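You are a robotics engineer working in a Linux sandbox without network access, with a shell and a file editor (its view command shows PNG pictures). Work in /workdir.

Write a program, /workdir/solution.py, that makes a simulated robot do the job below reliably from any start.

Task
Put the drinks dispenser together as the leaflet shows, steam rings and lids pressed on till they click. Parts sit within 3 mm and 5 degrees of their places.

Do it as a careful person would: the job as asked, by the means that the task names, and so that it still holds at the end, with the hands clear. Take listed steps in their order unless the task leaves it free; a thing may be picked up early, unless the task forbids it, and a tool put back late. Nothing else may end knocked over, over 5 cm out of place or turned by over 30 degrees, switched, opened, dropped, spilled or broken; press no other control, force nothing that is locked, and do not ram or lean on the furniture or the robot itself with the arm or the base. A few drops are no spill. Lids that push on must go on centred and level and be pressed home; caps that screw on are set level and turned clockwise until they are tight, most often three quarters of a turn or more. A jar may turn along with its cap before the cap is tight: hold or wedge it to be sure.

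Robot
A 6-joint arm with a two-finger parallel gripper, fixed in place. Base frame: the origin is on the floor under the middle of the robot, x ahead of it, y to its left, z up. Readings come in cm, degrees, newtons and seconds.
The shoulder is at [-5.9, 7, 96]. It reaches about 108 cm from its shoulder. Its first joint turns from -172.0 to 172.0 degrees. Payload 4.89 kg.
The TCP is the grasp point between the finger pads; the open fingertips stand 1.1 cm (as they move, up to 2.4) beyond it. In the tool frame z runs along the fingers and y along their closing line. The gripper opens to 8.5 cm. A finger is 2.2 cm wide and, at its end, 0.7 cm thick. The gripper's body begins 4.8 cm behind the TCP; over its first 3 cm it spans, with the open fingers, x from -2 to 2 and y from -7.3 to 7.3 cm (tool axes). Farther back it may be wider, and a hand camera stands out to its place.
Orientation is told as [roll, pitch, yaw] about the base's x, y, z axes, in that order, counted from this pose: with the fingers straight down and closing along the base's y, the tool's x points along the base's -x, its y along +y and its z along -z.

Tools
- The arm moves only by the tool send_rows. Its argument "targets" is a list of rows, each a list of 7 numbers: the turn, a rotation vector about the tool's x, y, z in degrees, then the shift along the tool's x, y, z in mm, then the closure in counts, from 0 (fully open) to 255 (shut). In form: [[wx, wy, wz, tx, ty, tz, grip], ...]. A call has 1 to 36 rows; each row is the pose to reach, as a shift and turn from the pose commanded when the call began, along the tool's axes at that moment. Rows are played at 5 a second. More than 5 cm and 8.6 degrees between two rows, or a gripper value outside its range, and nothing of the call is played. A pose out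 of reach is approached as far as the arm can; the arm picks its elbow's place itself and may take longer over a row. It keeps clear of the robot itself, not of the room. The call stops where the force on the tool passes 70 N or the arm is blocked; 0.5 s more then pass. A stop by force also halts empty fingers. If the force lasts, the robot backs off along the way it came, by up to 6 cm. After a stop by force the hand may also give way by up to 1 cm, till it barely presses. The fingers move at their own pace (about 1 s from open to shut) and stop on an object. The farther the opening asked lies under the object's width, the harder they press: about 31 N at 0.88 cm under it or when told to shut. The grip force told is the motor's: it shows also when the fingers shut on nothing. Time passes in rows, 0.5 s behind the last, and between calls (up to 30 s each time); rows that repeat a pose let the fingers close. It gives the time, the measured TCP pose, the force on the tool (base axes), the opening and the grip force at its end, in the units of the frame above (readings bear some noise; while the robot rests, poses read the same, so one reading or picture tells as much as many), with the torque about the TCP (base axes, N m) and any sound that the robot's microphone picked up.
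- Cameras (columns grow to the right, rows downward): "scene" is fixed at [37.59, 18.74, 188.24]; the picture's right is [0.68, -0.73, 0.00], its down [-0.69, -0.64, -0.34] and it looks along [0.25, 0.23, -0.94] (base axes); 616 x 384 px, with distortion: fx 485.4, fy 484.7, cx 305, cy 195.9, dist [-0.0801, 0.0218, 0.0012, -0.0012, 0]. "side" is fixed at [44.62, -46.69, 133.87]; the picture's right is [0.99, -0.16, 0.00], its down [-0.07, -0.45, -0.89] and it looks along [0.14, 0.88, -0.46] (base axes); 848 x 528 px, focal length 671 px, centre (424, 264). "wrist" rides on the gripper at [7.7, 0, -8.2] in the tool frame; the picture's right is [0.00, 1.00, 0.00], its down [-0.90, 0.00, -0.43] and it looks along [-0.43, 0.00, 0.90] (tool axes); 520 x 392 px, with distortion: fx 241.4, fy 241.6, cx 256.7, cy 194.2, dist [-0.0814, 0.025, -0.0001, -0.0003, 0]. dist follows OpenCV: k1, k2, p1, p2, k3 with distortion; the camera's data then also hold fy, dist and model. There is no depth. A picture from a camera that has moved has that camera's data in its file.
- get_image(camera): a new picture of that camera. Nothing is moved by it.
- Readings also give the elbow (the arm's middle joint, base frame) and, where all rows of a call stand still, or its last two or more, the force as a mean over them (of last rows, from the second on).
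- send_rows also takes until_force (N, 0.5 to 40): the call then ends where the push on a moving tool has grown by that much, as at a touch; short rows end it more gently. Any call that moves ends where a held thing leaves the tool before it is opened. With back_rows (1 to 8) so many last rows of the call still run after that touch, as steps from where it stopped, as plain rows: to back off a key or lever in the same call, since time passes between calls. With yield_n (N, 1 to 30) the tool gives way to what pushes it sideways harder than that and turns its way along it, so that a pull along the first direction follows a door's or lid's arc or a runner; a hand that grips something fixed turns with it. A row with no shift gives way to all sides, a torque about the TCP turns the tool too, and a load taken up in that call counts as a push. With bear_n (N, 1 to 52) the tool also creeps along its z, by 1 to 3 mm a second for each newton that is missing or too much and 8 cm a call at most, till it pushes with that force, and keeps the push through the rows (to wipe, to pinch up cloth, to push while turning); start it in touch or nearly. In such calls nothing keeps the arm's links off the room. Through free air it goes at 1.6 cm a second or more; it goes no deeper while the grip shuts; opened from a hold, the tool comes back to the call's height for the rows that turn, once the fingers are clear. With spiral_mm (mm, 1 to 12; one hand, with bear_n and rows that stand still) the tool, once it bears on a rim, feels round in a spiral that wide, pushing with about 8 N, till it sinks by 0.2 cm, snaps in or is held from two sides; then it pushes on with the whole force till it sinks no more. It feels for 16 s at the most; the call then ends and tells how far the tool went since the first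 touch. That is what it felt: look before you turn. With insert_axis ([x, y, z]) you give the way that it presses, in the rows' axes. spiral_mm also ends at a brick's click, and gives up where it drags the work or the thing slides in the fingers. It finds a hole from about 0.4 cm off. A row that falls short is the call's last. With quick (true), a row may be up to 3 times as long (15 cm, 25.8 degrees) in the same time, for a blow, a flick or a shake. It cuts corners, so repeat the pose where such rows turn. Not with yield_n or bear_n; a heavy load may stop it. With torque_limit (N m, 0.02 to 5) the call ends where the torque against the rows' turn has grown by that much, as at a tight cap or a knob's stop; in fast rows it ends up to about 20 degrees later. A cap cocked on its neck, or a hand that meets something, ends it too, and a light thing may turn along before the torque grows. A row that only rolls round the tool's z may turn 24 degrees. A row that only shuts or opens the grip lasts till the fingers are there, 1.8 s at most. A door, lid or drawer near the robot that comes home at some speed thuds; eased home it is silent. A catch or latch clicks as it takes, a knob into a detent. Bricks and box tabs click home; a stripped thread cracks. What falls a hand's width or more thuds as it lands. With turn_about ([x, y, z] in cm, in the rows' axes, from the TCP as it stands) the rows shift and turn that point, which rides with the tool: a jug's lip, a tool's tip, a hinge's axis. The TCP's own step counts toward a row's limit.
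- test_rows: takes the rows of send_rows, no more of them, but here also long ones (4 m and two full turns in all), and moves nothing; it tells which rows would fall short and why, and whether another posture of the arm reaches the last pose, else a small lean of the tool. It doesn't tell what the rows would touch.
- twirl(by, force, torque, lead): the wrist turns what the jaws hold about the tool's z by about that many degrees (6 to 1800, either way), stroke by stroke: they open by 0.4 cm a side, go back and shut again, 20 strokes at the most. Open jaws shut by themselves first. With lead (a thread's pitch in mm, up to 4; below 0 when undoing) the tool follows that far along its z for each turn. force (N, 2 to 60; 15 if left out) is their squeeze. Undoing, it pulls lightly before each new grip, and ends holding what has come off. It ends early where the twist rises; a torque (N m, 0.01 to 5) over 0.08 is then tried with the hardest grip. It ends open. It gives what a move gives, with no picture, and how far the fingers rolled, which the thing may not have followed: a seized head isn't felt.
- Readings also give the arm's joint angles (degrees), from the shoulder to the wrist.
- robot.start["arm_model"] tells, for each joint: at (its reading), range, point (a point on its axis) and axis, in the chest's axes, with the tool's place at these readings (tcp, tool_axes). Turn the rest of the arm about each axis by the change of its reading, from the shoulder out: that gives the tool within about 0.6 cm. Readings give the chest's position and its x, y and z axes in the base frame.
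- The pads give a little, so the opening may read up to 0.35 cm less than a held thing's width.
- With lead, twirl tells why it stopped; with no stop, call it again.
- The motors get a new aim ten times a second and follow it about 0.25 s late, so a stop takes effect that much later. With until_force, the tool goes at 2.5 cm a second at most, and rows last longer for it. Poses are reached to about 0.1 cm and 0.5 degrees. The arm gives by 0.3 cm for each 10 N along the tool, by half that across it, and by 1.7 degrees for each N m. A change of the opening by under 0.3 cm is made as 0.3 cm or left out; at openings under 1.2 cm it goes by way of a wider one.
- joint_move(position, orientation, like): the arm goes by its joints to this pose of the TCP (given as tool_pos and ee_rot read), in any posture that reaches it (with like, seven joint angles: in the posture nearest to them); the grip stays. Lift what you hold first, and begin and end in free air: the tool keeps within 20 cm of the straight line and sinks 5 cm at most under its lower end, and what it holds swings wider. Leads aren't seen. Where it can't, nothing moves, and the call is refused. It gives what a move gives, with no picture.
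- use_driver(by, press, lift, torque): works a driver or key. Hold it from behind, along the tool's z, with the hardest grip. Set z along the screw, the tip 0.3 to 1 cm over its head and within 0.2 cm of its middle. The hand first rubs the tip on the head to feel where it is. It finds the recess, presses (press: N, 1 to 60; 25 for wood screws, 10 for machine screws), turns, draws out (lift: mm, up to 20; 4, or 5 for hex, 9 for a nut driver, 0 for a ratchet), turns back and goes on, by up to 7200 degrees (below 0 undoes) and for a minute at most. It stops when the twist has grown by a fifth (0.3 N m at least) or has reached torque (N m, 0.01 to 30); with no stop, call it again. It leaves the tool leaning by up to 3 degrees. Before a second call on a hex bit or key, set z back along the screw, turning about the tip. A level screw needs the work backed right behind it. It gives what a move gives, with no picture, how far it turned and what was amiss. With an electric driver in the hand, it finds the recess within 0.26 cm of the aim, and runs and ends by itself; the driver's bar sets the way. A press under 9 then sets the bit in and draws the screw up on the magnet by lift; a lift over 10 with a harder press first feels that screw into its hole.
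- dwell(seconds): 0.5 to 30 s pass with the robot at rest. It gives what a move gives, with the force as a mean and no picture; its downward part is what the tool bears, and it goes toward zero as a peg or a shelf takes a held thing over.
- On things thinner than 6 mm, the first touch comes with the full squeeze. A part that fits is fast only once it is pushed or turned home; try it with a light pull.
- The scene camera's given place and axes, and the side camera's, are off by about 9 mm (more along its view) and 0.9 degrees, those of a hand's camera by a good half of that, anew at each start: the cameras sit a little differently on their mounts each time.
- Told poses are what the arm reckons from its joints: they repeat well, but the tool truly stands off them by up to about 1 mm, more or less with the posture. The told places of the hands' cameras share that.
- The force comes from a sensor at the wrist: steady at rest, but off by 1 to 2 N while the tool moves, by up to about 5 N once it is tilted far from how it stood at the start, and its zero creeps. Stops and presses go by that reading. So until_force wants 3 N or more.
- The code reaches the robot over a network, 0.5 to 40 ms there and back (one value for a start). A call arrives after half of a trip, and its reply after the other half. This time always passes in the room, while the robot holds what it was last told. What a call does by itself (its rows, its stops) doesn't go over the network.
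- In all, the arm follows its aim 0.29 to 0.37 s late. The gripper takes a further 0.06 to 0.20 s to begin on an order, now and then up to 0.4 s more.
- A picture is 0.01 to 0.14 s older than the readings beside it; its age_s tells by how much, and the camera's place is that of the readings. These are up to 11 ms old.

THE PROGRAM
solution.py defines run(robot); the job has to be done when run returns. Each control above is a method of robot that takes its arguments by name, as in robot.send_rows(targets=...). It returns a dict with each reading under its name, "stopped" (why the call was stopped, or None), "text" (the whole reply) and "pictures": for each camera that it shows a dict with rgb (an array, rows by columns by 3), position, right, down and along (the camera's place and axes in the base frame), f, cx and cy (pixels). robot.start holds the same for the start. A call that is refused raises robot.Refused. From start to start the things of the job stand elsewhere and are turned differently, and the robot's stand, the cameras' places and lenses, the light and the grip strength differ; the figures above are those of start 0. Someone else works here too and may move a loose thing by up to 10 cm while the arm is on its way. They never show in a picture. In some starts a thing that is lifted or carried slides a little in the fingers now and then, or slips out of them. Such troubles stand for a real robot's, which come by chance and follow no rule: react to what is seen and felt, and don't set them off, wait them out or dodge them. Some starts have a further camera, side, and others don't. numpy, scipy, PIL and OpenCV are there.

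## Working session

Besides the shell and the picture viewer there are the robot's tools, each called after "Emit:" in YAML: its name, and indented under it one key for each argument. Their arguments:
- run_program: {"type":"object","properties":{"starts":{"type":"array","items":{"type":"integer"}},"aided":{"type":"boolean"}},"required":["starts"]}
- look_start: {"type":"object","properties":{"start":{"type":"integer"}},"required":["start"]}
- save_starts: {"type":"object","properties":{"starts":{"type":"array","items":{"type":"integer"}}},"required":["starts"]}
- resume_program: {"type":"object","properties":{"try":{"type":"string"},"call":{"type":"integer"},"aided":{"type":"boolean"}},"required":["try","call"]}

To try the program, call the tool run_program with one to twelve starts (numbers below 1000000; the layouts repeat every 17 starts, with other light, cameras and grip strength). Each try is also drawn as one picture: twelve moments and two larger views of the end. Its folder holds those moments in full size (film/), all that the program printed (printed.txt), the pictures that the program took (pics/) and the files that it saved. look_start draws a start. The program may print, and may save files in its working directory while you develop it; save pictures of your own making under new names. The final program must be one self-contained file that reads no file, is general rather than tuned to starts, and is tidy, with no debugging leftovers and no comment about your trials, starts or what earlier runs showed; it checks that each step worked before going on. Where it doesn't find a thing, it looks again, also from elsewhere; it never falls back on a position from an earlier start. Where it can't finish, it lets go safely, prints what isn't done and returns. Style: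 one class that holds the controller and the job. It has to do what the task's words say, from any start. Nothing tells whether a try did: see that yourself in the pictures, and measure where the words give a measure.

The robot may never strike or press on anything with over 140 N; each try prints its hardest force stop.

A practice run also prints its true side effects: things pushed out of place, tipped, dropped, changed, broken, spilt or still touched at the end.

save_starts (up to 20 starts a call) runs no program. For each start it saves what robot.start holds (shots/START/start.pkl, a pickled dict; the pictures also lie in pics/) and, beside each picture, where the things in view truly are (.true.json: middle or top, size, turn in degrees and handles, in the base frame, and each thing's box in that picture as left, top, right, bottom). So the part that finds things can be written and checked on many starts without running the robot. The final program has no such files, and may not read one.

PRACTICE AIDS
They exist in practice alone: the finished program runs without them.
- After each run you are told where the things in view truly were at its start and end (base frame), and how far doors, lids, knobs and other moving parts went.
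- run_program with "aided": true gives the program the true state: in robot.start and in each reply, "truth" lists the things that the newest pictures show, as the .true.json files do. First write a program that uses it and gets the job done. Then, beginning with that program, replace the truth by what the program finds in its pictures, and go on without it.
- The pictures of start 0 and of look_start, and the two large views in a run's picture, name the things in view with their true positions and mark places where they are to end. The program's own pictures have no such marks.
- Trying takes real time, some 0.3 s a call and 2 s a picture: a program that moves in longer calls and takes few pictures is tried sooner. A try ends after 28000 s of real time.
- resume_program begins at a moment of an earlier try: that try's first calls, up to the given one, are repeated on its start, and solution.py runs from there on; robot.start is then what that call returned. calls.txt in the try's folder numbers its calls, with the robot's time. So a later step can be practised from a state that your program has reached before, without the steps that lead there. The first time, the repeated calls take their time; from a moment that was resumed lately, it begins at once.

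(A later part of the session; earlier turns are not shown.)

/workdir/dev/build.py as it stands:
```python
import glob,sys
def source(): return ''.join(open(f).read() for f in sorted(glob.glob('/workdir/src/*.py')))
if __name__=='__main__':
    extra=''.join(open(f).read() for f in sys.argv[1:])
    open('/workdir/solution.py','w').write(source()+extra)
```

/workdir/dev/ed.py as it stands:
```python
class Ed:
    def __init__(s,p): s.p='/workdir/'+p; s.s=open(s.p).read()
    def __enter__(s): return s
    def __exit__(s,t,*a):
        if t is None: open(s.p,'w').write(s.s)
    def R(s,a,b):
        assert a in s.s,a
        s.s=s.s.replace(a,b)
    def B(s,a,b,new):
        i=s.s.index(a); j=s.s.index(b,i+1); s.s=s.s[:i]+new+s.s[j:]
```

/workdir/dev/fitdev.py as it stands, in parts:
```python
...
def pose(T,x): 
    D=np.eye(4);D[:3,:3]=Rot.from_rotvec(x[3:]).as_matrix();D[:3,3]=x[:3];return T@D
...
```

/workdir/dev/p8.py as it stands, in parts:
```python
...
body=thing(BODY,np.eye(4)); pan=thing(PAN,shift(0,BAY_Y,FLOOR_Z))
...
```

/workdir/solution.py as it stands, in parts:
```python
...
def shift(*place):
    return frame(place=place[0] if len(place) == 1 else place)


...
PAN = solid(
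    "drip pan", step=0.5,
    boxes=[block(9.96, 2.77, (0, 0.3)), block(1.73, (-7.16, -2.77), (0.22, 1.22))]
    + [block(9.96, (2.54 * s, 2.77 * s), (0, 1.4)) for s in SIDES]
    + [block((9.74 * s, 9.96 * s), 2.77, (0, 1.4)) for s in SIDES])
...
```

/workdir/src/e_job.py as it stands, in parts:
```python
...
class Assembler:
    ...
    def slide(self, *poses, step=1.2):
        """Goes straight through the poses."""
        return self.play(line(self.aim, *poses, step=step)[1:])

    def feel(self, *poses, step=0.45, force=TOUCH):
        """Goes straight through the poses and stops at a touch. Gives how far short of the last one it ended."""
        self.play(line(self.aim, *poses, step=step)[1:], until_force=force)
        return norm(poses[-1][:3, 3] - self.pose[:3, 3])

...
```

```bash
cd /workdir; ls runs/026_start29 | head -30; tail -30 runs/026_start29/printed.txt; cat dev/trace.py
```

```text
calls.txt
dbg
film
film.png
log.txt
pics
printed.txt
solution.py
state0.pkl
state1.pkl
views.pkl
ABORT
t237 real329 cpu43 rss244 


# ---- development tracing
import resource, json, os, pickle, time, traceback
np.set_printoptions(precision=2, suppress=True, linewidth=200)
CFG = json.load(open('/workdir/dev/cfg.json'))
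_S = SimpleNamespace(calls=0, pics=0, job=None, truth=[], n=0, t0=time.time(), notes=[])
_SH = {s.name: s for s in (BODY, PAN, GRID, NOZZLE, FUNNEL, RING, CANISTER, STIRRER, LID, LEAFLET, BOARD, HOLDER)}
def log(*a):
    with open('log.txt', 'a') as f: print(f"{_S.job.reply['t']:6.1f} c{_S.calls}", *a, file=f)
def pp(T): return np.r_[T[:3, 3], Rotation.from_matrix(T[:3, :3]).as_euler('xyz', degrees=True)].round(2)
def nm(t): return t.shape.name.split()[-1]
def err(t):
    c = [np.array(x['centre']) - middle(t) for x in _S.truth if nm(t) in x['name']]
    c = min(c, key=norm, default=None)
    return '' if c is None or norm(c) > 2.5 else f'true{c}'
def show(tag, views, things):
    os.makedirs('dbg', exist_ok=True)
    for view in views[:2]:
        _S.n += 1; im = cv2.resize(np.uint8(255 * (view.source[0]['rgb'][:, :, ::-1] / 255) ** .75), None, fx=2, fy=2, interpolation=cv2.INTER_CUBIC)
        for t, c in zip(things, [(255, 0, 255), (0, 255, 255), (0, 255, 0)]):
            e = outline(t.shape, moved(inverse(t.pose), view.pose[None, :3, 3])[0]); P = moved(t.pose, e[:, 0]); u = project(view, P)
            k = pick(view.clear, u) & ~hidden(view, P, [t] + [o for o in _S.job.covers() if o.shape is not t.shape or norm(middle(o) - middle(t)) > 2])
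            for p in 2 * u[k] + .5: cv2.circle(im, tuple((p * 16).astype(int).tolist()), 14, c, -1, cv2.LINE_AA, 4)
        cv2.imwrite(f'dbg/{_S.n:03}_{tag}.jpg', im)
    return f'#{_S.n}'
def keep(tag, views, things, **more):
    if CFG.get('keep') and len(views) == 1:
        with open('views.pkl', 'ab') as f: pickle.dump(dict(tag=tag, n=_S.n, views=[v.source for v in views], correction=_S.job.correction, gains=_S.job.gains, blur=_S.job.blur, things=[(t.shape.name, t.colour, t.pose) for t in things], room=[(t.shape.name, t.colour, t.pose) for t in _S.job.things], truth=_S.truth, **more), f)
class Spy:
    def __init__(s, robot): s.r, s.start, s.Refused = robot, robot.start, robot.Refused
    def get_image(s, **k):
        _S.calls += 1; r = s.r.get_image(**k); _S.truth = r.get('truth', []); _S.truth = _S.truth.get('things', []) if isinstance(_S.truth, dict) else _S.truth; return r
    def send_rows(s, **k):
        _S.calls += 1
        try: r = s.r.send_rows(**k)
        except s.Refused as e: log('REFUSED', e); raise
        extra = [l for l in r['text'].split('\n') if l.split(':')[0] not in ('t', 'tool_pos', 'ee_rot', 'ft_force', 'moment', 'gripper_width', 'gripper_force', 'joint angles', 'elbow', 'chest position', 'chest axes', 'truth', "joints allow a turn about the tool's z of") and l.strip()]
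        if extra and (r['stopped'] or any(w in ' '.join(extra) for w in ('heard', 'reach')) or 'bear_n' in k): log('   >', {a: b for a, b in k.items() if a in ('until_force', 'bear_n')}, ' | '.join(extra).replace('the force on the tool changed by as much as was asked', 'touch').split('; the commanded')[0][:330], np.array(r['ft_force']))
        return r
def wrap(name):
    def deco(f):
        old = getattr(Assembler, name); setattr(Assembler, name, lambda self, *a, **k: f(self, partial(old, self), *a, **k))
    return deco
_make_view = make_view
def make_view(p, w, c):
    v = _make_view(p, w, c); v.source = (p, w); return v
@wrap('refit')
def _(j, old, t, views):
    r = old(t, views)
    if not getattr(_S, 'quiet', 0):
        log(' refit', nm(t), f'v{len(views)} m{r.match:.2f} e{r.evidence:.1f} g{judge(put(r, r.pose), views, j.covers(t), by_colour=False).match:.2f}', 'flat' if r.flat else f'tilt{tilt(r):.0f}', middle(r) - middle(t), err(r), show('refit_' + nm(t), views, [r]) if (len(views) == 1 or r.match < .5) and not getattr(_S, 'all', 0) else ''); keep('refit', views, [r])
    return r
@wrap('locate')
def _(j, old, t):
    _S.part = t; r = old(t); log(' located', nm(t), f'm{t.match:.2f}', middle(t), f'tilt{tilt(t):.0f}', err(t)); return r
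@wrap('refit_body')
def _(j, old, views):
    a = j.room.body.pose; r = old(views); log(' body', len(views), pp(inverse(a) @ r.pose)[[0, 1, 2, 5]], f'm{r.match:.2f} e{r.evidence:.1f}'); return r
@wrap('sight_hold')
def _(j, old):
    t = j.held; a = t.in_hand; v = old(); m = put(t, t.in_hand); m0 = put(t, a)
    log(' hold', nm(t), f'm{judge(put(t, t.pose), v, [], by_colour=False).match:.2f} w{j.width}', middle(m) - middle(m0), np.degrees(untwist(t.in_hand @ inverse(a))[3:]), err(t), err(put(t, j.pose @ a)).replace('true', 'was'), err(j.room.body).replace('true', 'body'), show('hold_' + nm(t), v, [t, j.room.body])); keep('hold', v, [t, j.room.body], tool=j.pose, before=a); return v
@wrap('steady')
def _(j, old):
    a = untwist(inverse(j.aim) @ j.pose); old(); b = untwist(inverse(j.aim) @ j.pose)
    if CFG.get('verbose') or norm(b[:3]) > .08: log(f' steady {norm(a[:3]):.2f}/{np.degrees(norm(a[3:])):.2f} -> {norm(b[:3]):.2f}/{np.degrees(norm(b[3:])):.2f}')
@wrap('can_follow')
def _(j, old, way):
    r = old(way)
    if not r: P = np.concatenate([line(*way, step=1.0), backing(way[-1])]); log(' cannot follow', awkwardness(j.room, P).max(), [(nm(t), round(float(c), 2)) for t in without(j.things, j.held) if (c := clearance(j.room, P, j.width, [t]).min()) < 0])
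    return r
@wrap('feel')
def _(j, old, *p, **k):
    r = old(*p, **k)
    if k.get('step') == .1: g = next(t for t in j.room.loose if t.shape is GRID); log(' PROUD', round((inverse(j.pose) @ j.room.body.pose @ g.step.home @ shift(0, -2.8, 0.92))[2, 3] - fingertip(7), 2), f'lean{angle_between(j.pose[:3, 2], -Z):.0f}')
    if r > .15: log(f' feel short {r:.2f}', p[-1][:3, 3] - j.pose[:3, 3])
    return r
@wrap('lead_in')
def _(j, old, step, way):
    r = old(step, way); log(' lead_in', r, 'tool-way', (j.pose[:3, 3] - way[-1][:3, 3]) @ j.room.body.pose[:3, :3]); return r
@wrap('seat_offset')
def _(j, old, *a):
    r = old(*a); log(' seat', pp(r)[[0, 1, 5]]); return r
@wrap('grasp')
def _(j, old, t, m):
    T = t.pose @ m.grip; log('grasp', nm(t), t.colour, f"final={getattr(m, 'final', 0)} cost{getattr(m, 'cost', 0):.1f} w{m.width} lean{angle_between(T[:3, 2], -Z):.0f} phi{angle_between(m.grip[:3, 2], -Z):.0f} st{stretch(posture(T, j.room.shoulder)):.0f}"); old(t, m); log(' width', j.width)
@wrap('is_home')
def _(j, old, t, step):
    r = old(t, step); o = inverse(j.room.body.pose @ step.home) @ t.pose
    if norm(o[:3, 3]) < 3 and not np.allclose(o, getattr(_S, 'o', 0)): log(' home?', r, pp(o))
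    _S.o = o; return r
def pack(j, steps):
    T = j.things; f = lambda t: dict(shape=t.shape.name, colour=t.colour, pose=t.pose, flat=getattr(t, 'flat', False), match=getattr(t, 'match', 0), step=next((i for i, s in enumerate(steps) if s is getattr(t, 'step', None)), None), seated=any(t is s for s in j.seated), clicked=any(t is s for s in j.seated))
    return dict(fixed=[f(t) for t in j.room.fixed], loose=[f(t) for t in j.room.loose], table=j.room.table, correction=j.correction, gains=j.gains, blur=j.blur, flavours=j.flavours, opening=j.opening, calls=_S.calls, shoulder=j.room.shoulder, scene={k: v for k, v in j.robot.start['pictures']['scene'].items() if k != 'rgb'})
_steps = leaflet_steps
def leaflet_steps(f):
    _S.steps = _steps(f); j = _S.job
    for t in j.things:
        if isinstance(getattr(t, 'step', None), int): t.step = _S.steps[t.step]
    return _S.steps
@wrap('take_stock')
def _(j, old):
    if CFG.get('resume'):
        d = pickle.load(open(CFG['resume'], 'rb')); g = lambda x: SimpleNamespace(**{'clicked': x['seated'], **x, 'shape': _SH[x['shape']], 'pose': twist(untwist(x['pose']))})
        j.room.fixed, j.room.loose, j.room.table = [g(x) for x in d['fixed']], [g(x) for x in d['loose']], d['table']; j.room.body = j.room.fixed[0]; j.room.table.boards = [t for t in j.room.fixed if t.shape is BOARD]
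        j.seated = [t for t in j.room.fixed if t.seated]; j.correction, j.gains, j.flavours, j.opening, _S.calls = d['correction'], d['gains'], d['flavours'], d['opening'], d['calls']; j.blur = d['blur']; return True
    r = old(); log('stock', r, pp(j.correction), *[f'{nm(t)}:{getattr(t, "match", 0):.2f}' + (f't{tilt(t):.0f}' if tilt(t) > 3 else '') for t in j.things]); return r
@wrap('bring_body_in_reach')
def _(j, old, steps, lift):
    if j.seated: return True
    r = old(steps, lift); log('body in reach', r); return r
@wrap('work_on')
def _(j, old, step):
    i = next(i for i, s in enumerate(_S.steps) if s is step)
    if i >= CFG.get('stop', 20): raise KeyboardInterrupt
    if not os.path.exists(f'state{i}.pkl'): pickle.dump(pack(j, _S.steps), open(f'state{i}.pkl', 'wb'))
    log(f'== step {i} {step.shape.name} real{time.time() - _S.t0:.0f}'); _S.tries = getattr(_S, 'tries', 0) + 1
    try: r = old(step)
    except RuntimeError as e:
        log('!!', e); _S.notes.append(f'{i}:{e}')
        if len(_S.notes) > CFG.get('errors', 99): raise KeyboardInterrupt
        raise
    return r
@wrap('press_on')
def _(j, old, t):
    r = old(t); log(' press', r); return r
@wrap('follow_neighbours')
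def _(j, old, t, views):
    a = [(o, middle(o), o.match) for o in j.room.loose]; _S.quiet = True; old(t, views); _S.quiet = False
    for o, p, m in a:
        if norm(middle(o) - p) > .5 or (o.match == 0) > (m == 0): log(' neighbour', nm(o), middle(o) - p, f'm{o.match:.2f}', err(o))
@wrap('look_over')
def _(j, old):
    _S.quiet = False; _S.all = True; n = len(j.seated); old(); _S.all = False; log('look_over', n, len(j.seated))
_run = run
def run(robot):
    spy = Spy(robot)
    if CFG.get('resume'):
        d = pickle.load(open(CFG['resume'], 'rb')); spy.start = dict(robot.start); spy.start['arm_model'] = dict(point=[d['shoulder'] - robot.start['chest position']]); spy.start['pictures'] = dict(scene=d['scene'])
    init = Assembler.__init__
    def start(self, r): _S.job = self; init(self, r)
    Assembler.__init__ = start
    try: _run(spy)
    except KeyboardInterrupt: print('ABORT')
    except Exception: print(traceback.format_exc()[-900:])
    print(f"t{_S.job.reply['t']:.0f} real{time.time() - _S.t0:.0f} cpu{time.process_time():.0f} rss{resource.getrusage(0).ru_maxrss // 1024}", '; '.join(_S.notes)[:500])
```

```bash
cd /workdir; cat src/d_planning.py
```

```text
# ---------------------------------------------------------------- the leaflet's steps

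def lane_steps(shape, colours, y, z, depth, drop=0.0, press=False):
    """Three steps that lower a part into each lane: it enters this deep, and may be let drop the last bit."""
    return [Step(shape, colour, frame(place=[(x, y, z + depth + 2.5), (x, y, z + depth + 0.35), (x, y, z + drop)]),
                 shift(x, y, z), press) for x, colour in zip(LANES, colours)]


def leaflet_steps(flavours):
    """The steps in order. A way and a home are poses of the part in the body's frame."""
    bay = shift(0, BAY_Y, FLOOR_Z)
    return ([Step(PAN, "grey", bay @ frame(place=[(0, -7, 2.2), (0, -1, 1.4), (0, -1, 0.05), (0, 0.1, 0.05)]), bay, False),
             Step(GRID, "grey", bay @ frame(place=[(0, -9.5, 2.6), (0, -3, 2.3), (0, -3, 1.4)]), bay @ shift(0, 0, 0.9), False)]
            + lane_steps(NOZZLE, ["red"] * 3, HOLE_Y, SHELF_Z - 2.2, 2.2, drop=0.6)
            + lane_steps(FUNNEL, ["white"] * 3, HOLE_Y, SHELF_Z, 1.0)
            + lane_steps(RING, ["blue"] * 3, HOLE_Y, SHELF_Z + 2.8, 0.6, press=True)
            + lane_steps(CANISTER, flavours, SEAT_Y, TOP_Z, 0.8)
            + lane_steps(STIRRER, ["white"] * 3, SEAT_Y, TOP_Z + 0.3, 6.3, drop=0.5)
            + lane_steps(LID, flavours, SEAT_Y, TOP_Z + 6, 0.6, press=True))


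Step = namedtuple("Step", "shape colour way home press")
STAGES = {PAN.name: shift(0, SEAT_Y, RAIL_Z) @ turn(Z, (0, 180)), GRID.name: frame(place=[(7.5 * s, -6, SHELF_Z) for s in SIDES])}
BASES = {GRID.name: PAN, FUNNEL.name: NOZZLE, RING.name: FUNNEL, STIRRER.name: CANISTER, LID.name: CANISTER}


# ---------------------------------------------------------------- grips

PICK_PLAY, RELEASE_PLAY = 1.1, 0.7
BACK_OFF = 6.0
ROOMY = 2.5
WORKABLE = 5.5
ANY_TILT, SOME_TILT = range(-135, 136, 15), (0, 10, -10, 20, -20, 32, -32, 45, -45)


def give_grips(shape, spins, *kinds):
    """Notes the shape's grips: tool poses in its frame, by kind and by the spins that leave the shape the same.

    A kind is a width, frames whose y is the closing line, heights of the pads' lowest corner in those frames,
    tilts about the closing line, and a cost.
    """
    grips = []
    for width, seats, lows, tilts, cost in kinds:
        balls = hand_balls(width + 0.2)
        for seat, low, lean in product(seats, lows, tilts):
            aside, a = 0.55 * np.clip(lean / 35, -1, 1), np.radians(lean)
            height = low + 0.45 * max(np.cos(a), 0) + (1.1 - abs(aside)) * abs(np.sin(a))
            pose = seat @ shift(height * Z) @ turn(Y, lean) @ frame(FINGERS_DOWN) @ shift(aside, 0, 0.45 - fingertip(width))
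            swept = moved(pose @ frame(place=np.outer((0, -1, -2, -4), Z)), balls[:, :3])
            if (distance(shape, swept.reshape(-1, 3)).reshape(4, -1) - balls[:, 3]).min() > 0.03:
                grips.append((pose, width, cost + 0.5 * lows.index(low) + abs(lean) / 90))
    poses, shape.widths, shape.costs = map(np.array, zip(*grips))
    shape.spins = turn(Z, np.arange(spins) * 360 / spins)
    shape.grips = shape.spins @ poses[:, None]


def seats(headings, *places):
    return [shift(x, y, 0) @ turn(Z, yaw) for x, y in places or [(0, 0)] for yaw in headings]


def by_its_ends(length):
    return length, [shift(x, 0, length / 2) @ turn(X, 90) for x in (0, 0.5, -0.5)], (-0.45, -0.15), (0,), 2


give_grips(BODY, 1, (6.36, seats((90, 270), (0, SEAT_Y - 1.5)), (TOP_Z + 0.1,), SOME_TILT[:7], 0))
give_grips(PAN, 1, (3.5, seats((90, 270), (0, -5.9), (0, -5.0)), (0.2,), SOME_TILT, 0))
give_grips(GRID, 2, (5.6, seats([0], (6.8, 0), (7.8, 0)), (-0.55,), (52, 57, 62), 0),
           (5.6, seats([0], (0, 0), (3, 0), (-3, 0)), (0.2,), SOME_TILT, 0.5))
give_grips(NOZZLE, 24, (2.8, seats([0]), (2.3, 1.9, 1.2), ANY_TILT, 0), (1.7, seats([0]), (0.3, -0.4, -1), ANY_TILT, 1),
           by_its_ends(3.2))
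give_grips(FUNNEL, 24, (5.2, seats([0]), (2.0, 2.4), ANY_TILT, 0), (3.6, seats([0]), (-0.3, -1), ANY_TILT, 1), by_its_ends(3.4))
give_grips(RING, 24, (5.2, seats([0]), (0.65, 0.3), ANY_TILT, 0), by_its_ends(1.4))
give_grips(CANISTER, 1, (5.4, seats((90, 270), (0, 0), (0, 2), (0, -2)), (4.6, 5.2, 3.0), ANY_TILT, 0),
           (7.2, seats((0, 180)), (4.0, 5.0), ANY_TILT, 0.9))
give_grips(STIRRER, 24, (1.4, seats([0]), (4.2, 4.6, 3.4), ANY_TILT, 0), (3.8, seats([0]), (0.1,), ANY_TILT, 1.5))
give_grips(LID, 2, (1.0, seats([90]), (1.55,), SOME_TILT, 0), (3.5, seats([0]), (1.55,), SOME_TILT, 0.3),
           (5.4, seats([90]), (0.65,), ANY_TILT, 0.6), (7.2, seats([0]), (0.65,), ANY_TILT, 0.9))


def top_pushes(shape, *kinds):
    """Tool poses with the parted fingertips' lower edges on top of a ring or lid. A kind is an opening and a heading."""
    pushes = [(opening, shift(0, 0, 1.37) @ shape.spins @ turn(Z, yaw) @ turn(Y, lean) @ frame(FINGERS_DOWN)
               @ shift(1.1 * np.sign(lean), 0, -fingertip(opening))) for opening, yaw in kinds for lean in SOME_TILT]
    widths, grips = map(np.array, zip(*pushes))
    return SimpleNamespace(widths=widths, grips=grips)


RING.pushes = top_pushes(RING, (3.8, 0))
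LID.pushes = top_pushes(LID, (3.4, 90), (5.4, 0))

# The parted fingertips' leading corners on the grid's front slat.
GRID.pushes = SimpleNamespace(widths=np.full(4, 7.0), grips=np.array(
    [[shift(0, -2.8, 1.0) @ turn(X, lean) @ turn(Z, 90 * side) @ frame(FINGERS_DOWN) @ shift(1.1 * side, 0, -fingertip(7))
      for side in SIDES] for lean in (12, 20, 30, 40)]))


# ---------------------------------------------------------------- free space

def free_space(room, points, radii, things):
    """For each set of balls, its least gap from the table and the things; what is roomy isn't measured closely."""
    gap = points[..., 2] - radii - room.table.level
    radii = np.broadcast_to(radii, gap.shape)
    low, high = points.reshape(-1, 3).min(0, initial=np.inf), points.reshape(-1, 3).max(0, initial=-np.inf)
    for thing in things:
        centre, reach = middle(thing), thing.shape.radius + ROOMY
        if gap.size and norm(centre - centre.clip(low, high)) < reach + radii.max():
            near = norm(points - centre) < reach + radii
            local, size = moved(inverse(thing.pose), points[near]), radii[near]
            found = box_distance(thing.shape.bounds[None], local)[:, 0] - size
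            close = found < ROOMY
            found[close] = distance(thing.shape, local[close]) - size[close]
            gap[near] = np.minimum(gap[near], found)
    return gap.min(-1, initial=ROOMY)


def clearance(room, poses, opening, things, load=()):
    """For each tool pose, the least gap that hand, arm and load (points in the tool frame) leave."""
    balls = np.concatenate([hand_balls(opening), np.pad(np.reshape(load, (-1, 3)), ((0, 0), (0, 1)))])
    _, *joints = arm_frames(posture(poses, room.shoulder), room.shoulder)
    links = [a + share * (b - a) for a, b, count in zip(joints, joints[1:], (8, 3, 3)) for share in np.linspace(0, 1, count)]
    return np.minimum(free_space(room, moved(poses, balls[:, :3]), balls[:, 3], things),
                      free_space(room, np.stack(links, 1), 5.5, things))


def awkwardness(room, poses):
    """A cost for each tool pose: infinite out of reach, and rising with lean, stretch and roll."""
    q, lean = posture(poses, room.shoulder), angle_between(poses[..., :3, 2], -Z)
    cost = ((lean / 35) ** 2 + np.interp(stretch(q), (76, 80, FULL_STRETCH), (0, 1, 4))
            + np.interp(np.degrees(abs(q[..., 5])), (138, 160, 170), (0, 0.8, 5)))
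    return np.where(reachable(q) & (lean < 66), cost, np.inf)


def backing(pose):
    """The hand's poses as it draws back from a grip."""
    return np.stack([pose @ shift(0, 0, -back) for back in (0, 1, 2.5, BACK_OFF)])


def rising(pose):
    """The way straight down to a pose."""
    return frame(place=np.outer((4, 2, 0.8, 0), Z)) @ pose


def grip_costs(room, shape, way, play, fixed, loose):
    """The cost of each grip for leading a thing along a way of poses, with the hand coming or going at the last.

    Fixed things in the way rule a grip out. Loose ones make it dear, as they have to be put aside first.
    """
    held = line(*way, step=1.5)[:, None, None] @ shape.grips
    free = backing(held[-1])
    cost = np.max([awkwardness(room, poses) for poses in (held[0], held[-1], free[-1])], 0)
    for things, price in ((fixed, np.inf), (loose, 20)):
        gap = np.full(cost.shape, ROOMY)
        for width in np.unique(shape.widths):
            for poses, opening in [(p, min(width + play, FULL_OPENING)) for p in free] + [(p, width) for p in held[::-1]]:
                left = np.isfinite(cost) & (gap > 0.05) & (shape.widths == width)[:, None]
                if left.any():
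                    gap[left] = np.minimum(gap[left], clearance(room, poses[left], opening, things))
        cost = cost + np.where(gap > 0.05, 2 * np.maximum(0.7 - gap, 0) + 0.2 * (ROOMY - gap), price)
    return cost


def in_the_way(room, way, grip, opening, things, shape=None):
    """The things that the hand, or the shape that it leads, would touch along a way."""
    poses = line(*way, step=1.0)
    hand = np.concatenate([poses @ grip, backing(way[-1] @ grip)])
    swept = moved(poses, shape.rim[::3] + 0.5 * Z).reshape(1, -1, 3) if shape else np.zeros((1, 0, 3))
    floor = clearance(room, hand, opening, []).min()
    return [thing for thing in things if clearance(room, hand, opening, [thing]).min() < min(0.05, floor)
            or distance(thing.shape, moved(inverse(thing.pose), swept[0])).min(initial=np.inf) < 0.8]


# ---------------------------------------------------------------- moves

def parking_places(room, shape, things, rests):
    """Poses at rest on free places that are easy to reach. The long parts go on the empty body."""
    if shape.name in STAGES:
        return [room.body.pose @ place for place in STAGES[shape.name] for _ in rests]
    spots = lattice((*room.table.low, 0), (*room.table.high, 0), 2)
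    spots = spots[(inset(room.table, spots) > 6) & (norm(spots[:, :2] - room.shoulder[:2]) < 95)]
    spots[:, 2] = support(room.table, spots)
    gap = inset(room.table, spots) - 2
    if any(thing.shape in (PAN, GRID) for thing in room.loose):
        gap = np.minimum(gap, box_distance(block(22, (-20, 0), 9)[None], moved(inverse(room.body.pose), spots))[:, 0] + 3)
    for thing in things:
        above = moved(inverse(thing.pose), spots + np.multiply.outer((0.5, 8, 16, 24), Z)[:, None])
        if thing.shape is BOARD:
            gap = np.minimum(gap, abs((abs(above[0, :, :2]) - BOARD.bounds[1, :2]).max(1)) + 1.5)
        else:
            gap = np.minimum(gap, box_distance(thing.shape.bounds[None], above)[..., 0].min(0) - 2 * (thing is room.body))
    merit = np.minimum(gap, 8) - 0.25 * np.maximum(abs(norm(spots[:, :2] - room.shoulder[:2]) - 66) - 10, 0)
    merit[gap < 4.5] = -np.inf
    places, upright = [], [thing for thing in things if thing.shape is not BOARD]
    for _ in range(3):
        if not np.isfinite(merit.max(initial=-np.inf)):
            break
        spot = spots[merit.argmax()]
        merit[norm(spots - spot) < 10] = -np.inf
        for rest in rests:
            for yaw in [0] if shape.round and abs(rest[2, 2]) > 0.99 else range(0, 360, 45):
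                pose = turn(Z, yaw) @ rest @ shift(-shape.middle * (1, shape is not CANISTER, 1))
                pose = shift(spot - moved(pose, shape.rim)[:, 2].min() * Z) @ pose
                rim = moved(pose, shape.rim)
                foot = rim[rim[:, 2] < spot[2] + 1.2]
                if ((support(room.table, spot + 1.2 * (foot - spot)) == spot[2]).all()
                        and overlap(SimpleNamespace(shape=shape, pose=pose), upright, 1.2) == 0):
                    places.append(pose)
    return places


def choose_move(room, part, way=None, barred=()):
    """The next move that brings the part nearer to the end of its way: straight there, or to a parking place.

    Without a way the part is just put aside. Grips near the barred tool poses are shunned.
    """
    shape, fixed, loose = part.shape, without(room.fixed, part), without(room.loose, part)
    start = grip_costs(room, shape, rising(part.pose), PICK_PLAY, fixed, loose) + shape.costs[:, None]
    for pose in barred:
        apart = untwist((inverse(pose) @ part.pose @ shape.grips).reshape(-1, 4, 4)).reshape(*start.shape, 6)
        start[(norm(apart[..., :3]) < 1.5) & (norm(apart[..., 3:]) < 0.4)] += 4
    ways = [way]
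    costs = [np.full(start.shape, np.inf) if way is None else grip_costs(room, shape, way, RELEASE_PLAY, fixed, loose)]
    totals = np.array([(start.min(1) + costs[0].min(1)).min()])
    for rests in (shape.rests[:1], shape.rests[1:]):
        if totals.min() > 9 and np.isfinite(start.min()):
            for place in parking_places(room, shape, fixed + loose, rests):
                ways.append(rising(place))
                costs.append(grip_costs(room, shape, ways[-1], PICK_PLAY, fixed + loose, []))
            best = np.array(costs).min(2)
            hops = (best[:, None] + best + shape.costs).min(2) + 5
            ahead = np.concatenate([[0], hops[1:, 0]])
            totals = (start.min(1) + best).min(1) + (0 if way is None else np.minimum(ahead, (hops + ahead).min(1)))
            if np.isfinite(totals.min()):
                break
    if not np.isfinite(totals.min()):
        return None
    goal = totals.argmin()
    kind = (start.min(1) + costs[goal].min(1)).argmin()
    rolls = [posture(pose @ shape.grips[kind], room.shoulder)[:, 5] for pose in (part.pose, ways[goal][-1])]
    pairs = start[kind][:, None] + costs[goal][kind] + 0.1 * abs(rolls[0][:, None] - rolls[1])
    if shape is STIRRER and goal == 0:
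        pairs += 3 * (np.subtract.outer(np.arange(24), np.arange(24)) % 6 > 0)
    first, last = np.unravel_index(pairs.argmin(), pairs.shape)
    grip, width, spin = shape.grips[kind, first], shape.widths[kind], shape.spins[last] @ inverse(shape.spins[first])
    blockers = (in_the_way(room, rising(part.pose), grip, width + PICK_PLAY, loose)
                + in_the_way(room, ways[goal] @ spin, grip, width + RELEASE_PLAY, loose, shape))
    return SimpleNamespace(grip=grip, width=width, spin=spin, way=ways[goal] @ spin, final=goal == 0, blockers=blockers,
                           cost=totals.min())


def working_cost(room, pose, steps):
    """How hard the hardest of the steps would be with the body at this pose."""
    fixed, worst = without(room.fixed, room.body) + [put(room.body, pose)], 0
    for step in steps:
        way = pose @ np.concatenate([[shift(0, 0, max(18 - step.way[0, 2, 3], 0)) @ step.way[0]], step.way])
        costs = grip_costs(room, step.shape, way, RELEASE_PLAY, fixed, []).min(1)
        if step.shape is GRID:
            staged = [grip_costs(room, GRID, rising(place), PICK_PLAY, fixed, []).min(1) for place in pose @ STAGES[GRID.name]]
            costs = np.maximum(costs, np.min(staged, 0))
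        worst = max(worst, costs.min())
        if worst == np.inf:
            break
    return worst


def can_slide(room, pose):
    """Whether the body can slide to this pose past all fixed things, and stays well on the table."""
    swept = moved(line(room.body.pose, pose, step=2), along_box(block(12, 8.3, (0.7, 0.7)), 1)[:, 0])
    if inset(room.table, swept[-1]).min() < 3:
        return False
    gap = np.min([distance(thing.shape, moved(inverse(thing.pose), swept.reshape(-1, 3))).reshape(len(swept), -1).min(1)
                  for thing in without(room.fixed, room.body)] + [np.full(len(swept), ROOMY)], 0)
    return gap.min() > min(0.6, gap[0] - 0.1)


def body_move(room, steps):
    """A move that brings the body to where the arm can work on it, a short one if that will do.

    Gives None if there is no need or no way.
    """
    body, fixed = room.body, without(room.fixed, room.body)
    hardest = [steps[i] for i in (0, 1, 11, 13)]
    least, move = working_cost(room, body.pose, hardest) - 1, None
    for span, yaws in ((3, range(-24, 25, 8)), (27, range(-135, 136, 15))):
        moves = np.array([(*place, yaw) for place in lattice((-span, -span, 0), (span, span, 0), 3) for yaw in yaws])
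        poses = frame(place=moves[:, :3]) @ body.pose @ turn(Z, moves[:, 3])
        reach = norm(moved(poses, np.array([(0, -13, 0), (0, 4, 0)]))[..., :2] - room.shoulder[:2])
        brink = np.maximum(8 - inset(room.table, moved(poses, corners(BODY.bounds))).min(1), 0)
        order = np.argsort(np.maximum(abs(reach - 66) - 10, 0).sum(1) + 2 * brink + 0.2 * norm(moves * (1, 1, 1, 0.2)))
        for pose in islice(filter(partial(can_slide, room), poses[order]), 60):
            if least < WORKABLE:
                return move
            way, cost = np.array([body.pose, pose]), working_cost(room, pose, hardest)
            if cost < least:
                costs = np.maximum(*(grip_costs(room, BODY, w, PICK_PLAY, fixed, []) for w in (way, way[::-1])))
                costs += BODY.costs[:, None] + awkwardness(room, line(*way)[:, None, None] @ BODY.grips).max(0)
                if np.isfinite(costs.min()):
                    least, grip = cost, BODY.grips[costs.argmin(), 0]
                    move = SimpleNamespace(grip=grip, width=BODY.widths[0], way=way,
                                           blockers=in_the_way(room, way, grip, FULL_OPENING, room.loose, BODY))
    return move


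def route(room, start, end, opening, things, load=()):
    """The legs of a free way between two tool poses, as low as it may be, or None."""
    best, best_margin = None, -np.inf
    cruise = room.table.level + 12 if norm(end[:2, 3] - start[:2, 3]) > 6 else -np.inf
    for (leave, come), draw_in, rise in product(((0, 0), (5, 0), (0, 5), (5, 5)), (0, 14, -2), (0, 4, 8, 13, 18, 24, 31, 39)):
        poses = np.array([start, start @ shift(0, 0, -leave), end @ shift(0, 0, -come), end])
        ends = posture(poses, room.shoulder)
        vias, heights = ends[1:3].copy(), poses[1:3, 2, 3]
        vias[:, 2] += np.maximum(max(heights.min(), cruise) + rise - heights, 0)
        limit = np.sqrt(np.maximum(stretch(ends[[0, 3]]).clip(79 - min(draw_in, 0)) ** 2 - vias[:, 2] ** 2, 0))
        vias[:, 1] = np.minimum(np.maximum(vias[:, 1] - draw_in, np.minimum(vias[:, 1], 30)), limit)
        stops = np.concatenate([ends[:2], vias, ends[2:]])
        if stretch(stops[1:]).max() > max(FULL_STRETCH + 0.2, stretch(stops[0]) + 0.01):
            continue
        legs = [arm_frames(np.linspace(a, b, 100), room.shoulder)[0] for a, b in zip(stops, stops[1:]) if norm(a - b) > 1e-6]
        if not legs:
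            return []
        path = np.concatenate(legs)
        travel = np.concatenate([[0], np.cumsum(np.dot((1, 0.15), gaps(path)))])
        kept = np.searchsorted(travel, np.linspace(0, travel[-1], int(travel[-1] / 1.2) + 2)).clip(0, len(path) - 1)
        gap, travel = clearance(room, path[kept], opening, things, load), travel[kept]
        needed = np.minimum(gap[0] + 0.15 * travel, gap[-1] + 0.15 * (travel[-1] - travel)).clip(None, ROOMY) - 0.3
        margin = (gap - needed).min()
        if margin >= 0:
            return legs
        if margin > best_margin and gap.min() > min(0.6, gap[0], gap[-1]) - 0.08:
            best, best_margin = legs, margin
    return best


def viewpoints(room, start, place, away, count, things):
    """Free tool poses that look at the place from sides as different as may be, in a handy order."""
    azimuth, elevation = np.array(list(product(range(0, 360, 20), (82, 68, 54, 42)))).T
    level, up = bearing(azimuth), np.radians(elevation)[:, None]
    rays = np.cos(up) * level + np.sin(up) * Z
    ahead = -np.cos(up - 0.2) * level - np.sin(up - 0.2) * Z
    right = np.cross(Z, -level)
    poses = frame(np.stack([right, np.cross(ahead, right), ahead], -1), place + away * rays) @ inverse(CAMERA_MOUNT)
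    cost = 0.3 * awkwardness(room, poses)
    cost[clearance(room, poses, FULL_OPENING, things) < 2] = np.inf
    around = place + lattice((-1.5, -1.5, 0), (1.5, 1.5, 0), 1.5)
    tall = [thing for thing in things if thing.shape in (BODY, LEAFLET, CANISTER) and norm(middle(thing) - place) > 3]
    for i in np.flatnonzero(np.isfinite(cost)):
        cost[i] += 4 * hidden(SimpleNamespace(pose=poses[i] @ CAMERA_MOUNT), around, tall).mean()
    rolls, roll, chosen = posture(poses, room.shoulder)[:, 5], posture(start, room.shoulder)[5], []
    apart = np.full(len(poses), 90.0)
    while len(chosen) < count and np.isfinite(cost.min()):
        chosen.append(np.argmin(cost + np.maximum(45 - apart, 0) / 12 + abs(rolls - roll) / count))
        cost[chosen[-1]], apart = np.inf, np.minimum(apart, angle_between(rays, rays[chosen[-1]]))
    chosen.sort(key=lambda i: rolls[i])
    return poses[chosen[::-1] if chosen and abs(rolls[chosen[-1]] - roll) < abs(rolls[chosen[0]] - roll) else chosen]
```

```bash
cd /workdir; grep -n "" runs/026_start29/log.txt | cut -c1-190 | tail -42; for r in 12 15 20 22 32; do echo == $r; grep -E "lead_in|home\?|seat" runs/026_start$r/log.txt | cut -c1-160; done
```

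```text
6:  91.8 c42  located pan m0.56 [80.52 28.78 75.66] tilt0 true[-0.02  0.02  0.04]
7:  91.8 c42 grasp pan grey final=True cost2.5 w3.5 lean10 phi10 st62
8:  99.3 c45  refit pan v1 m0.55 e4.8 g0.55 flat [-0.01  0.04 -0.  ] true[-0.01 -0.01  0.04] #1
9: 105.7 c48  width 3.6
10: 114.0 c51  steady 0.18/0.43 -> 0.10/0.15
11: 114.0 c52  body 1 [-0.03 -2.38 -0.01 -0.36] m0.12 e-0.5
12: 114.0 c52  hold pan m0.56 w3.6 [-0.12 -0.    0.18] [ 0.04 -1.61 -0.01] true[-0.2  -0.09  0.11] was[-0.09  0.01 -0.05] body[0.03 0.08 0.07] #2
13: 114.0 c52  seat [0. 0. 0.]
14: 123.2 c55  lead_in True tool-way [ 0.04  0.01 -0.  ]
15: 126.5 c58  body 1 [-0.02  0.01 -0.    0.05] m0.33 e1.2
16: 126.5 c58  refit pan v1 m0.55 e4.9 g0.55 tilt0 [-0.13 -0.12 -0.02] true[0.11 0.02 0.04] #3
17: 126.5 c58  home? True [-0.02 -0.18 -0.03 -0.27 -0.01  0.4 ]
18: 126.5 c58 == step 1 drip grid real195
19: 136.0 c63  refit grid v2 m0.65 e16.1 g0.65 flat [-0.01  0.06 -0.  ] true[ 0.01 -0.    0.  ] 
20: 136.0 c63  located grid m0.65 [72.45 21.84 75.5 ] tilt0 true[ 0.05 -0.04  0.  ]
21: 136.0 c63 grasp grid grey final=False cost15.2 w5.6 lean0 phi0 st60
22: 146.5 c67  refit grid v1 m0.60 e8.9 g0.60 flat [ 0.06 -0.03 -0.  ] true[-0.01 -0.01  0.  ] #4
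23: 146.5 c67  neighbour nozzle [0. 0. 0.] m0.00 true[0.04 0.07 0.04]
24: 153.2 c70  width 5.6
25: 160.1 c73  steady 0.03/0.33 -> 0.11/0.28
26: 160.1 c74  body 1 [0.   0.05 0.   0.1 ] m0.54 e5.0
27: 160.1 c74  hold grid m0.56 w5.6 [-0.02  0.02 -0.  ] [-0.   -0.33  0.03] true[-0.04 -0.01  0.06] was[-0.01 -0.02  0.06] body[-0.01  0.05  0.06] #5
28: 168.6 c78 == step 1 drip grid real248
29: 175.8 c83  refit grid v2 m0.62 e13.5 g0.62 flat [ 0.04 -0.01 -0.  ] true[ 0.06  0.06 -0.02] 
30: 175.8 c83  located grid m0.62 [56.84 36.54 86.22] tilt0 true[ 0.06  0.06 -0.02]
31: 175.8 c83 grasp grid grey final=True cost6.5 w5.6 lean52 phi52 st64
32: 184.6 c87  refit grid v1 m0.66 e11.7 g0.66 flat [-0.04  0.01  0.  ] true[ 0.09  0.05 -0.02] #6
33: 191.4 c90  width 5.6
34: 198.6 c94  body 1 [-0.02  0.01  0.01 -0.02] m0.37 e1.3
35: 198.6 c94  hold grid m0.68 w5.6 [ 0.01 -0.01  0.01] [ 0.03  0.12 -0.07] true[ 0.06 -0.04 -0.04] was[ 0.05 -0.03 -0.04] body[-0.01  0.05  0.06] #7
36: 198.6 c94  seat [ 0.01 -0.18  0.06]
37: 203.8 c96  steady 0.08/0.26 -> 0.09/0.25
38: 205.8 c97  lead_in True tool-way [-0.    0.04 -0.01]
39: 219.3 c103  body 1 [-0.  0. -0. -0.] m0.15 e-0.7
40: 219.3 c103  seat [ 0.01 -0.18 -0.01]
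41: 219.3 c103  refit grid v1 m0.70 e8.5 g0.70 tilt2 [-0.03 -0.   -0.04] true[-0.02 -0.03 -0.01] #8
42: 230.0 c107    > {'until_force': 5} stopped in row 15: touch [-0.5  0.2  1.6]
43: 233.5 c107  PROUD 0.06 lean12
44: 233.5 c107  feel short 0.44 [-0.03  0.01 -0.44]
45: 236.9 c110  body 1 [-0.03 -0.01 -0.   -0.01] m0.40 e2.4
46: 236.9 c110  refit grid v1 m0.79 e12.8 g0.79 tilt0 [ 0.05  0.02 -0.05] true[ 0.02  0.06 -0.07] #9
47: 236.9 c110  home? True [  0.03  -0.13  -0.05   0.08   0.26 179.92]
== 12
 116.2 c53  seat [0. 0. 0.]
 126.1 c57  lead_in True tool-way [-0.05  0.    0.01]
 129.4 c60  home? True [ 0.01 -0.03 -0.01 -0.05  0.15  0.2 ]
 199.8 c96  seat [-0.04 -0.07 -0.  ]
 208.0 c99  lead_in True tool-way [-0.04  0.    0.03]
 220.1 c104  seat [-0.05 -0.06  0.24]
 236.8 c111  home? True [ -0.03  -0.    -0.     0.47  -0.21 179.92]
== 15
 219.1 c101  seat [0. 0. 0.]
 229.3 c105  lead_in True tool-way [0.01 0.02 0.04]
 232.8 c108  home? True [ 0.01  0.08  0.01  0.4  -0.22  0.38]
 311.3 c145  seat [0.02 0.   0.1 ]
 319.2 c148  lead_in True tool-way [-0.01  0.05  0.08]
 336.4 c155  seat [0.02 0.   0.16]
 368.2 c169  home? True [  -0.02    0.04   -0.09   -0.2     0.13 -179.99]
== 20
 182.9 c85  seat [0. 0. 0.]
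 192.0 c88  lead_in True tool-way [0.01 0.03 0.02]
 195.5 c91  home? True [-0.03  0.03 -0.04 -0.23  0.01  0.08]
 273.7 c127  seat [ 0.08 -0.01 -0.28]
 281.1 c130  lead_in True tool-way [-0.04 -0.01  0.03]
 300.4 c137  seat [0.06 0.05 0.08]
 333.2 c151  home? True [ -0.04   0.1   -0.17  -0.04   0.03 179.72]
== 22
 141.7 c69  seat [0. 0. 0.]
 151.5 c73  lead_in True tool-way [-0.03 -0.02  0.  ]
 154.5 c76  home? True [-0.03  0.02  0.    0.1  -0.01 -0.1 ]
 228.6 c112  seat [-0.05  0.   -0.11]
 235.5 c115  lead_in True tool-way [-0.05 -0.01 -0.06]
 248.8 c121  seat [ 0.01 -0.01 -0.54]
 279.1 c135  home? True [  -0.07    0.14   -0.11    0.14   -0.13 -179.94]
== 32
 225.1 c101  seat [0. 0. 0.]
 235.4 c105  lead_in True tool-way [ 0.    0.03 -0.05]
 238.8 c108  home? True [-0.01  0.1  -0.01 -0.64  0.19 -0.04]
 316.7 c145  seat [ 0.01  0.05 -0.14]
 323.9 c148  lead_in True tool-way [-0.06 -0.07 -0.01]
 342.7 c155  seat [-0.07  0.09  0.47]
 374.7 c169  home? True [ -0.12   0.02  -0.03   0.84   0.3  179.48]
```

```bash
cd /workdir/dev; python - <<'E'
from ed import Ed
with Ed('src/e_job.py') as e:
    e.R('''        if step.shape is PAN:
            for aside in (0, 0.17, -0.17, 0.34, -0.34):
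                above, down, home = shift(aside * self.room.body.pose[:3, 0]) @ way[1:]
                if self.feel(above, down, step=0.15) < 0.25:
                    return self.feel(home, step=0.15) < 0.2
                self.slide(above)
            return False
''','''        if step.shape is PAN:
            return self.slide_in(way)
''')
    e.R('''    def press_on(self, part):''','''    def slide_in(self, way):
        """Lowers the pan between its rails, slides it up to the back of the bay and eases it off that."""
        across, ahead = self.room.body.pose[:3, :2].T
        for aside in (0, 0.17, -0.17, 0.34, -0.34):
            above, down, home = shift(aside * across) @ way[1:]
            if self.feel(above, down, step=0.15) < 0.25:
                short = self.feel(home, shift(0.5 * ahead) @ home, step=0.1)
                self.slide(shift(-0.12 * ahead) @ self.aim)
                return short < 0.7
            self.slide(above)
        return False

    def press_on(self, part):''')
with Ed('src/d_planning.py') as e:
    e.R("(0, -1, 0.05), (0, 0.1, 0.05)]","(0, -1, 0.05), (0, 0, 0.05)]")
E
sed -i "s/if k.get('step') == .1: g/if k.get('step') == .1 and not j.held: g/" trace.py
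cd ..; echo '{"stop":20,"errors":12,"keep":1,"verbose":0}' > dev/cfg.json; python dev/build.py dev/trace.py; python -c "import ast;ast.parse(open('solution.py').read())"; df -h /workdir | tail -1; du -sh runs
```

```text
/dev/vda        252G  4.6G   77G   6% /
3.0G	runs
```

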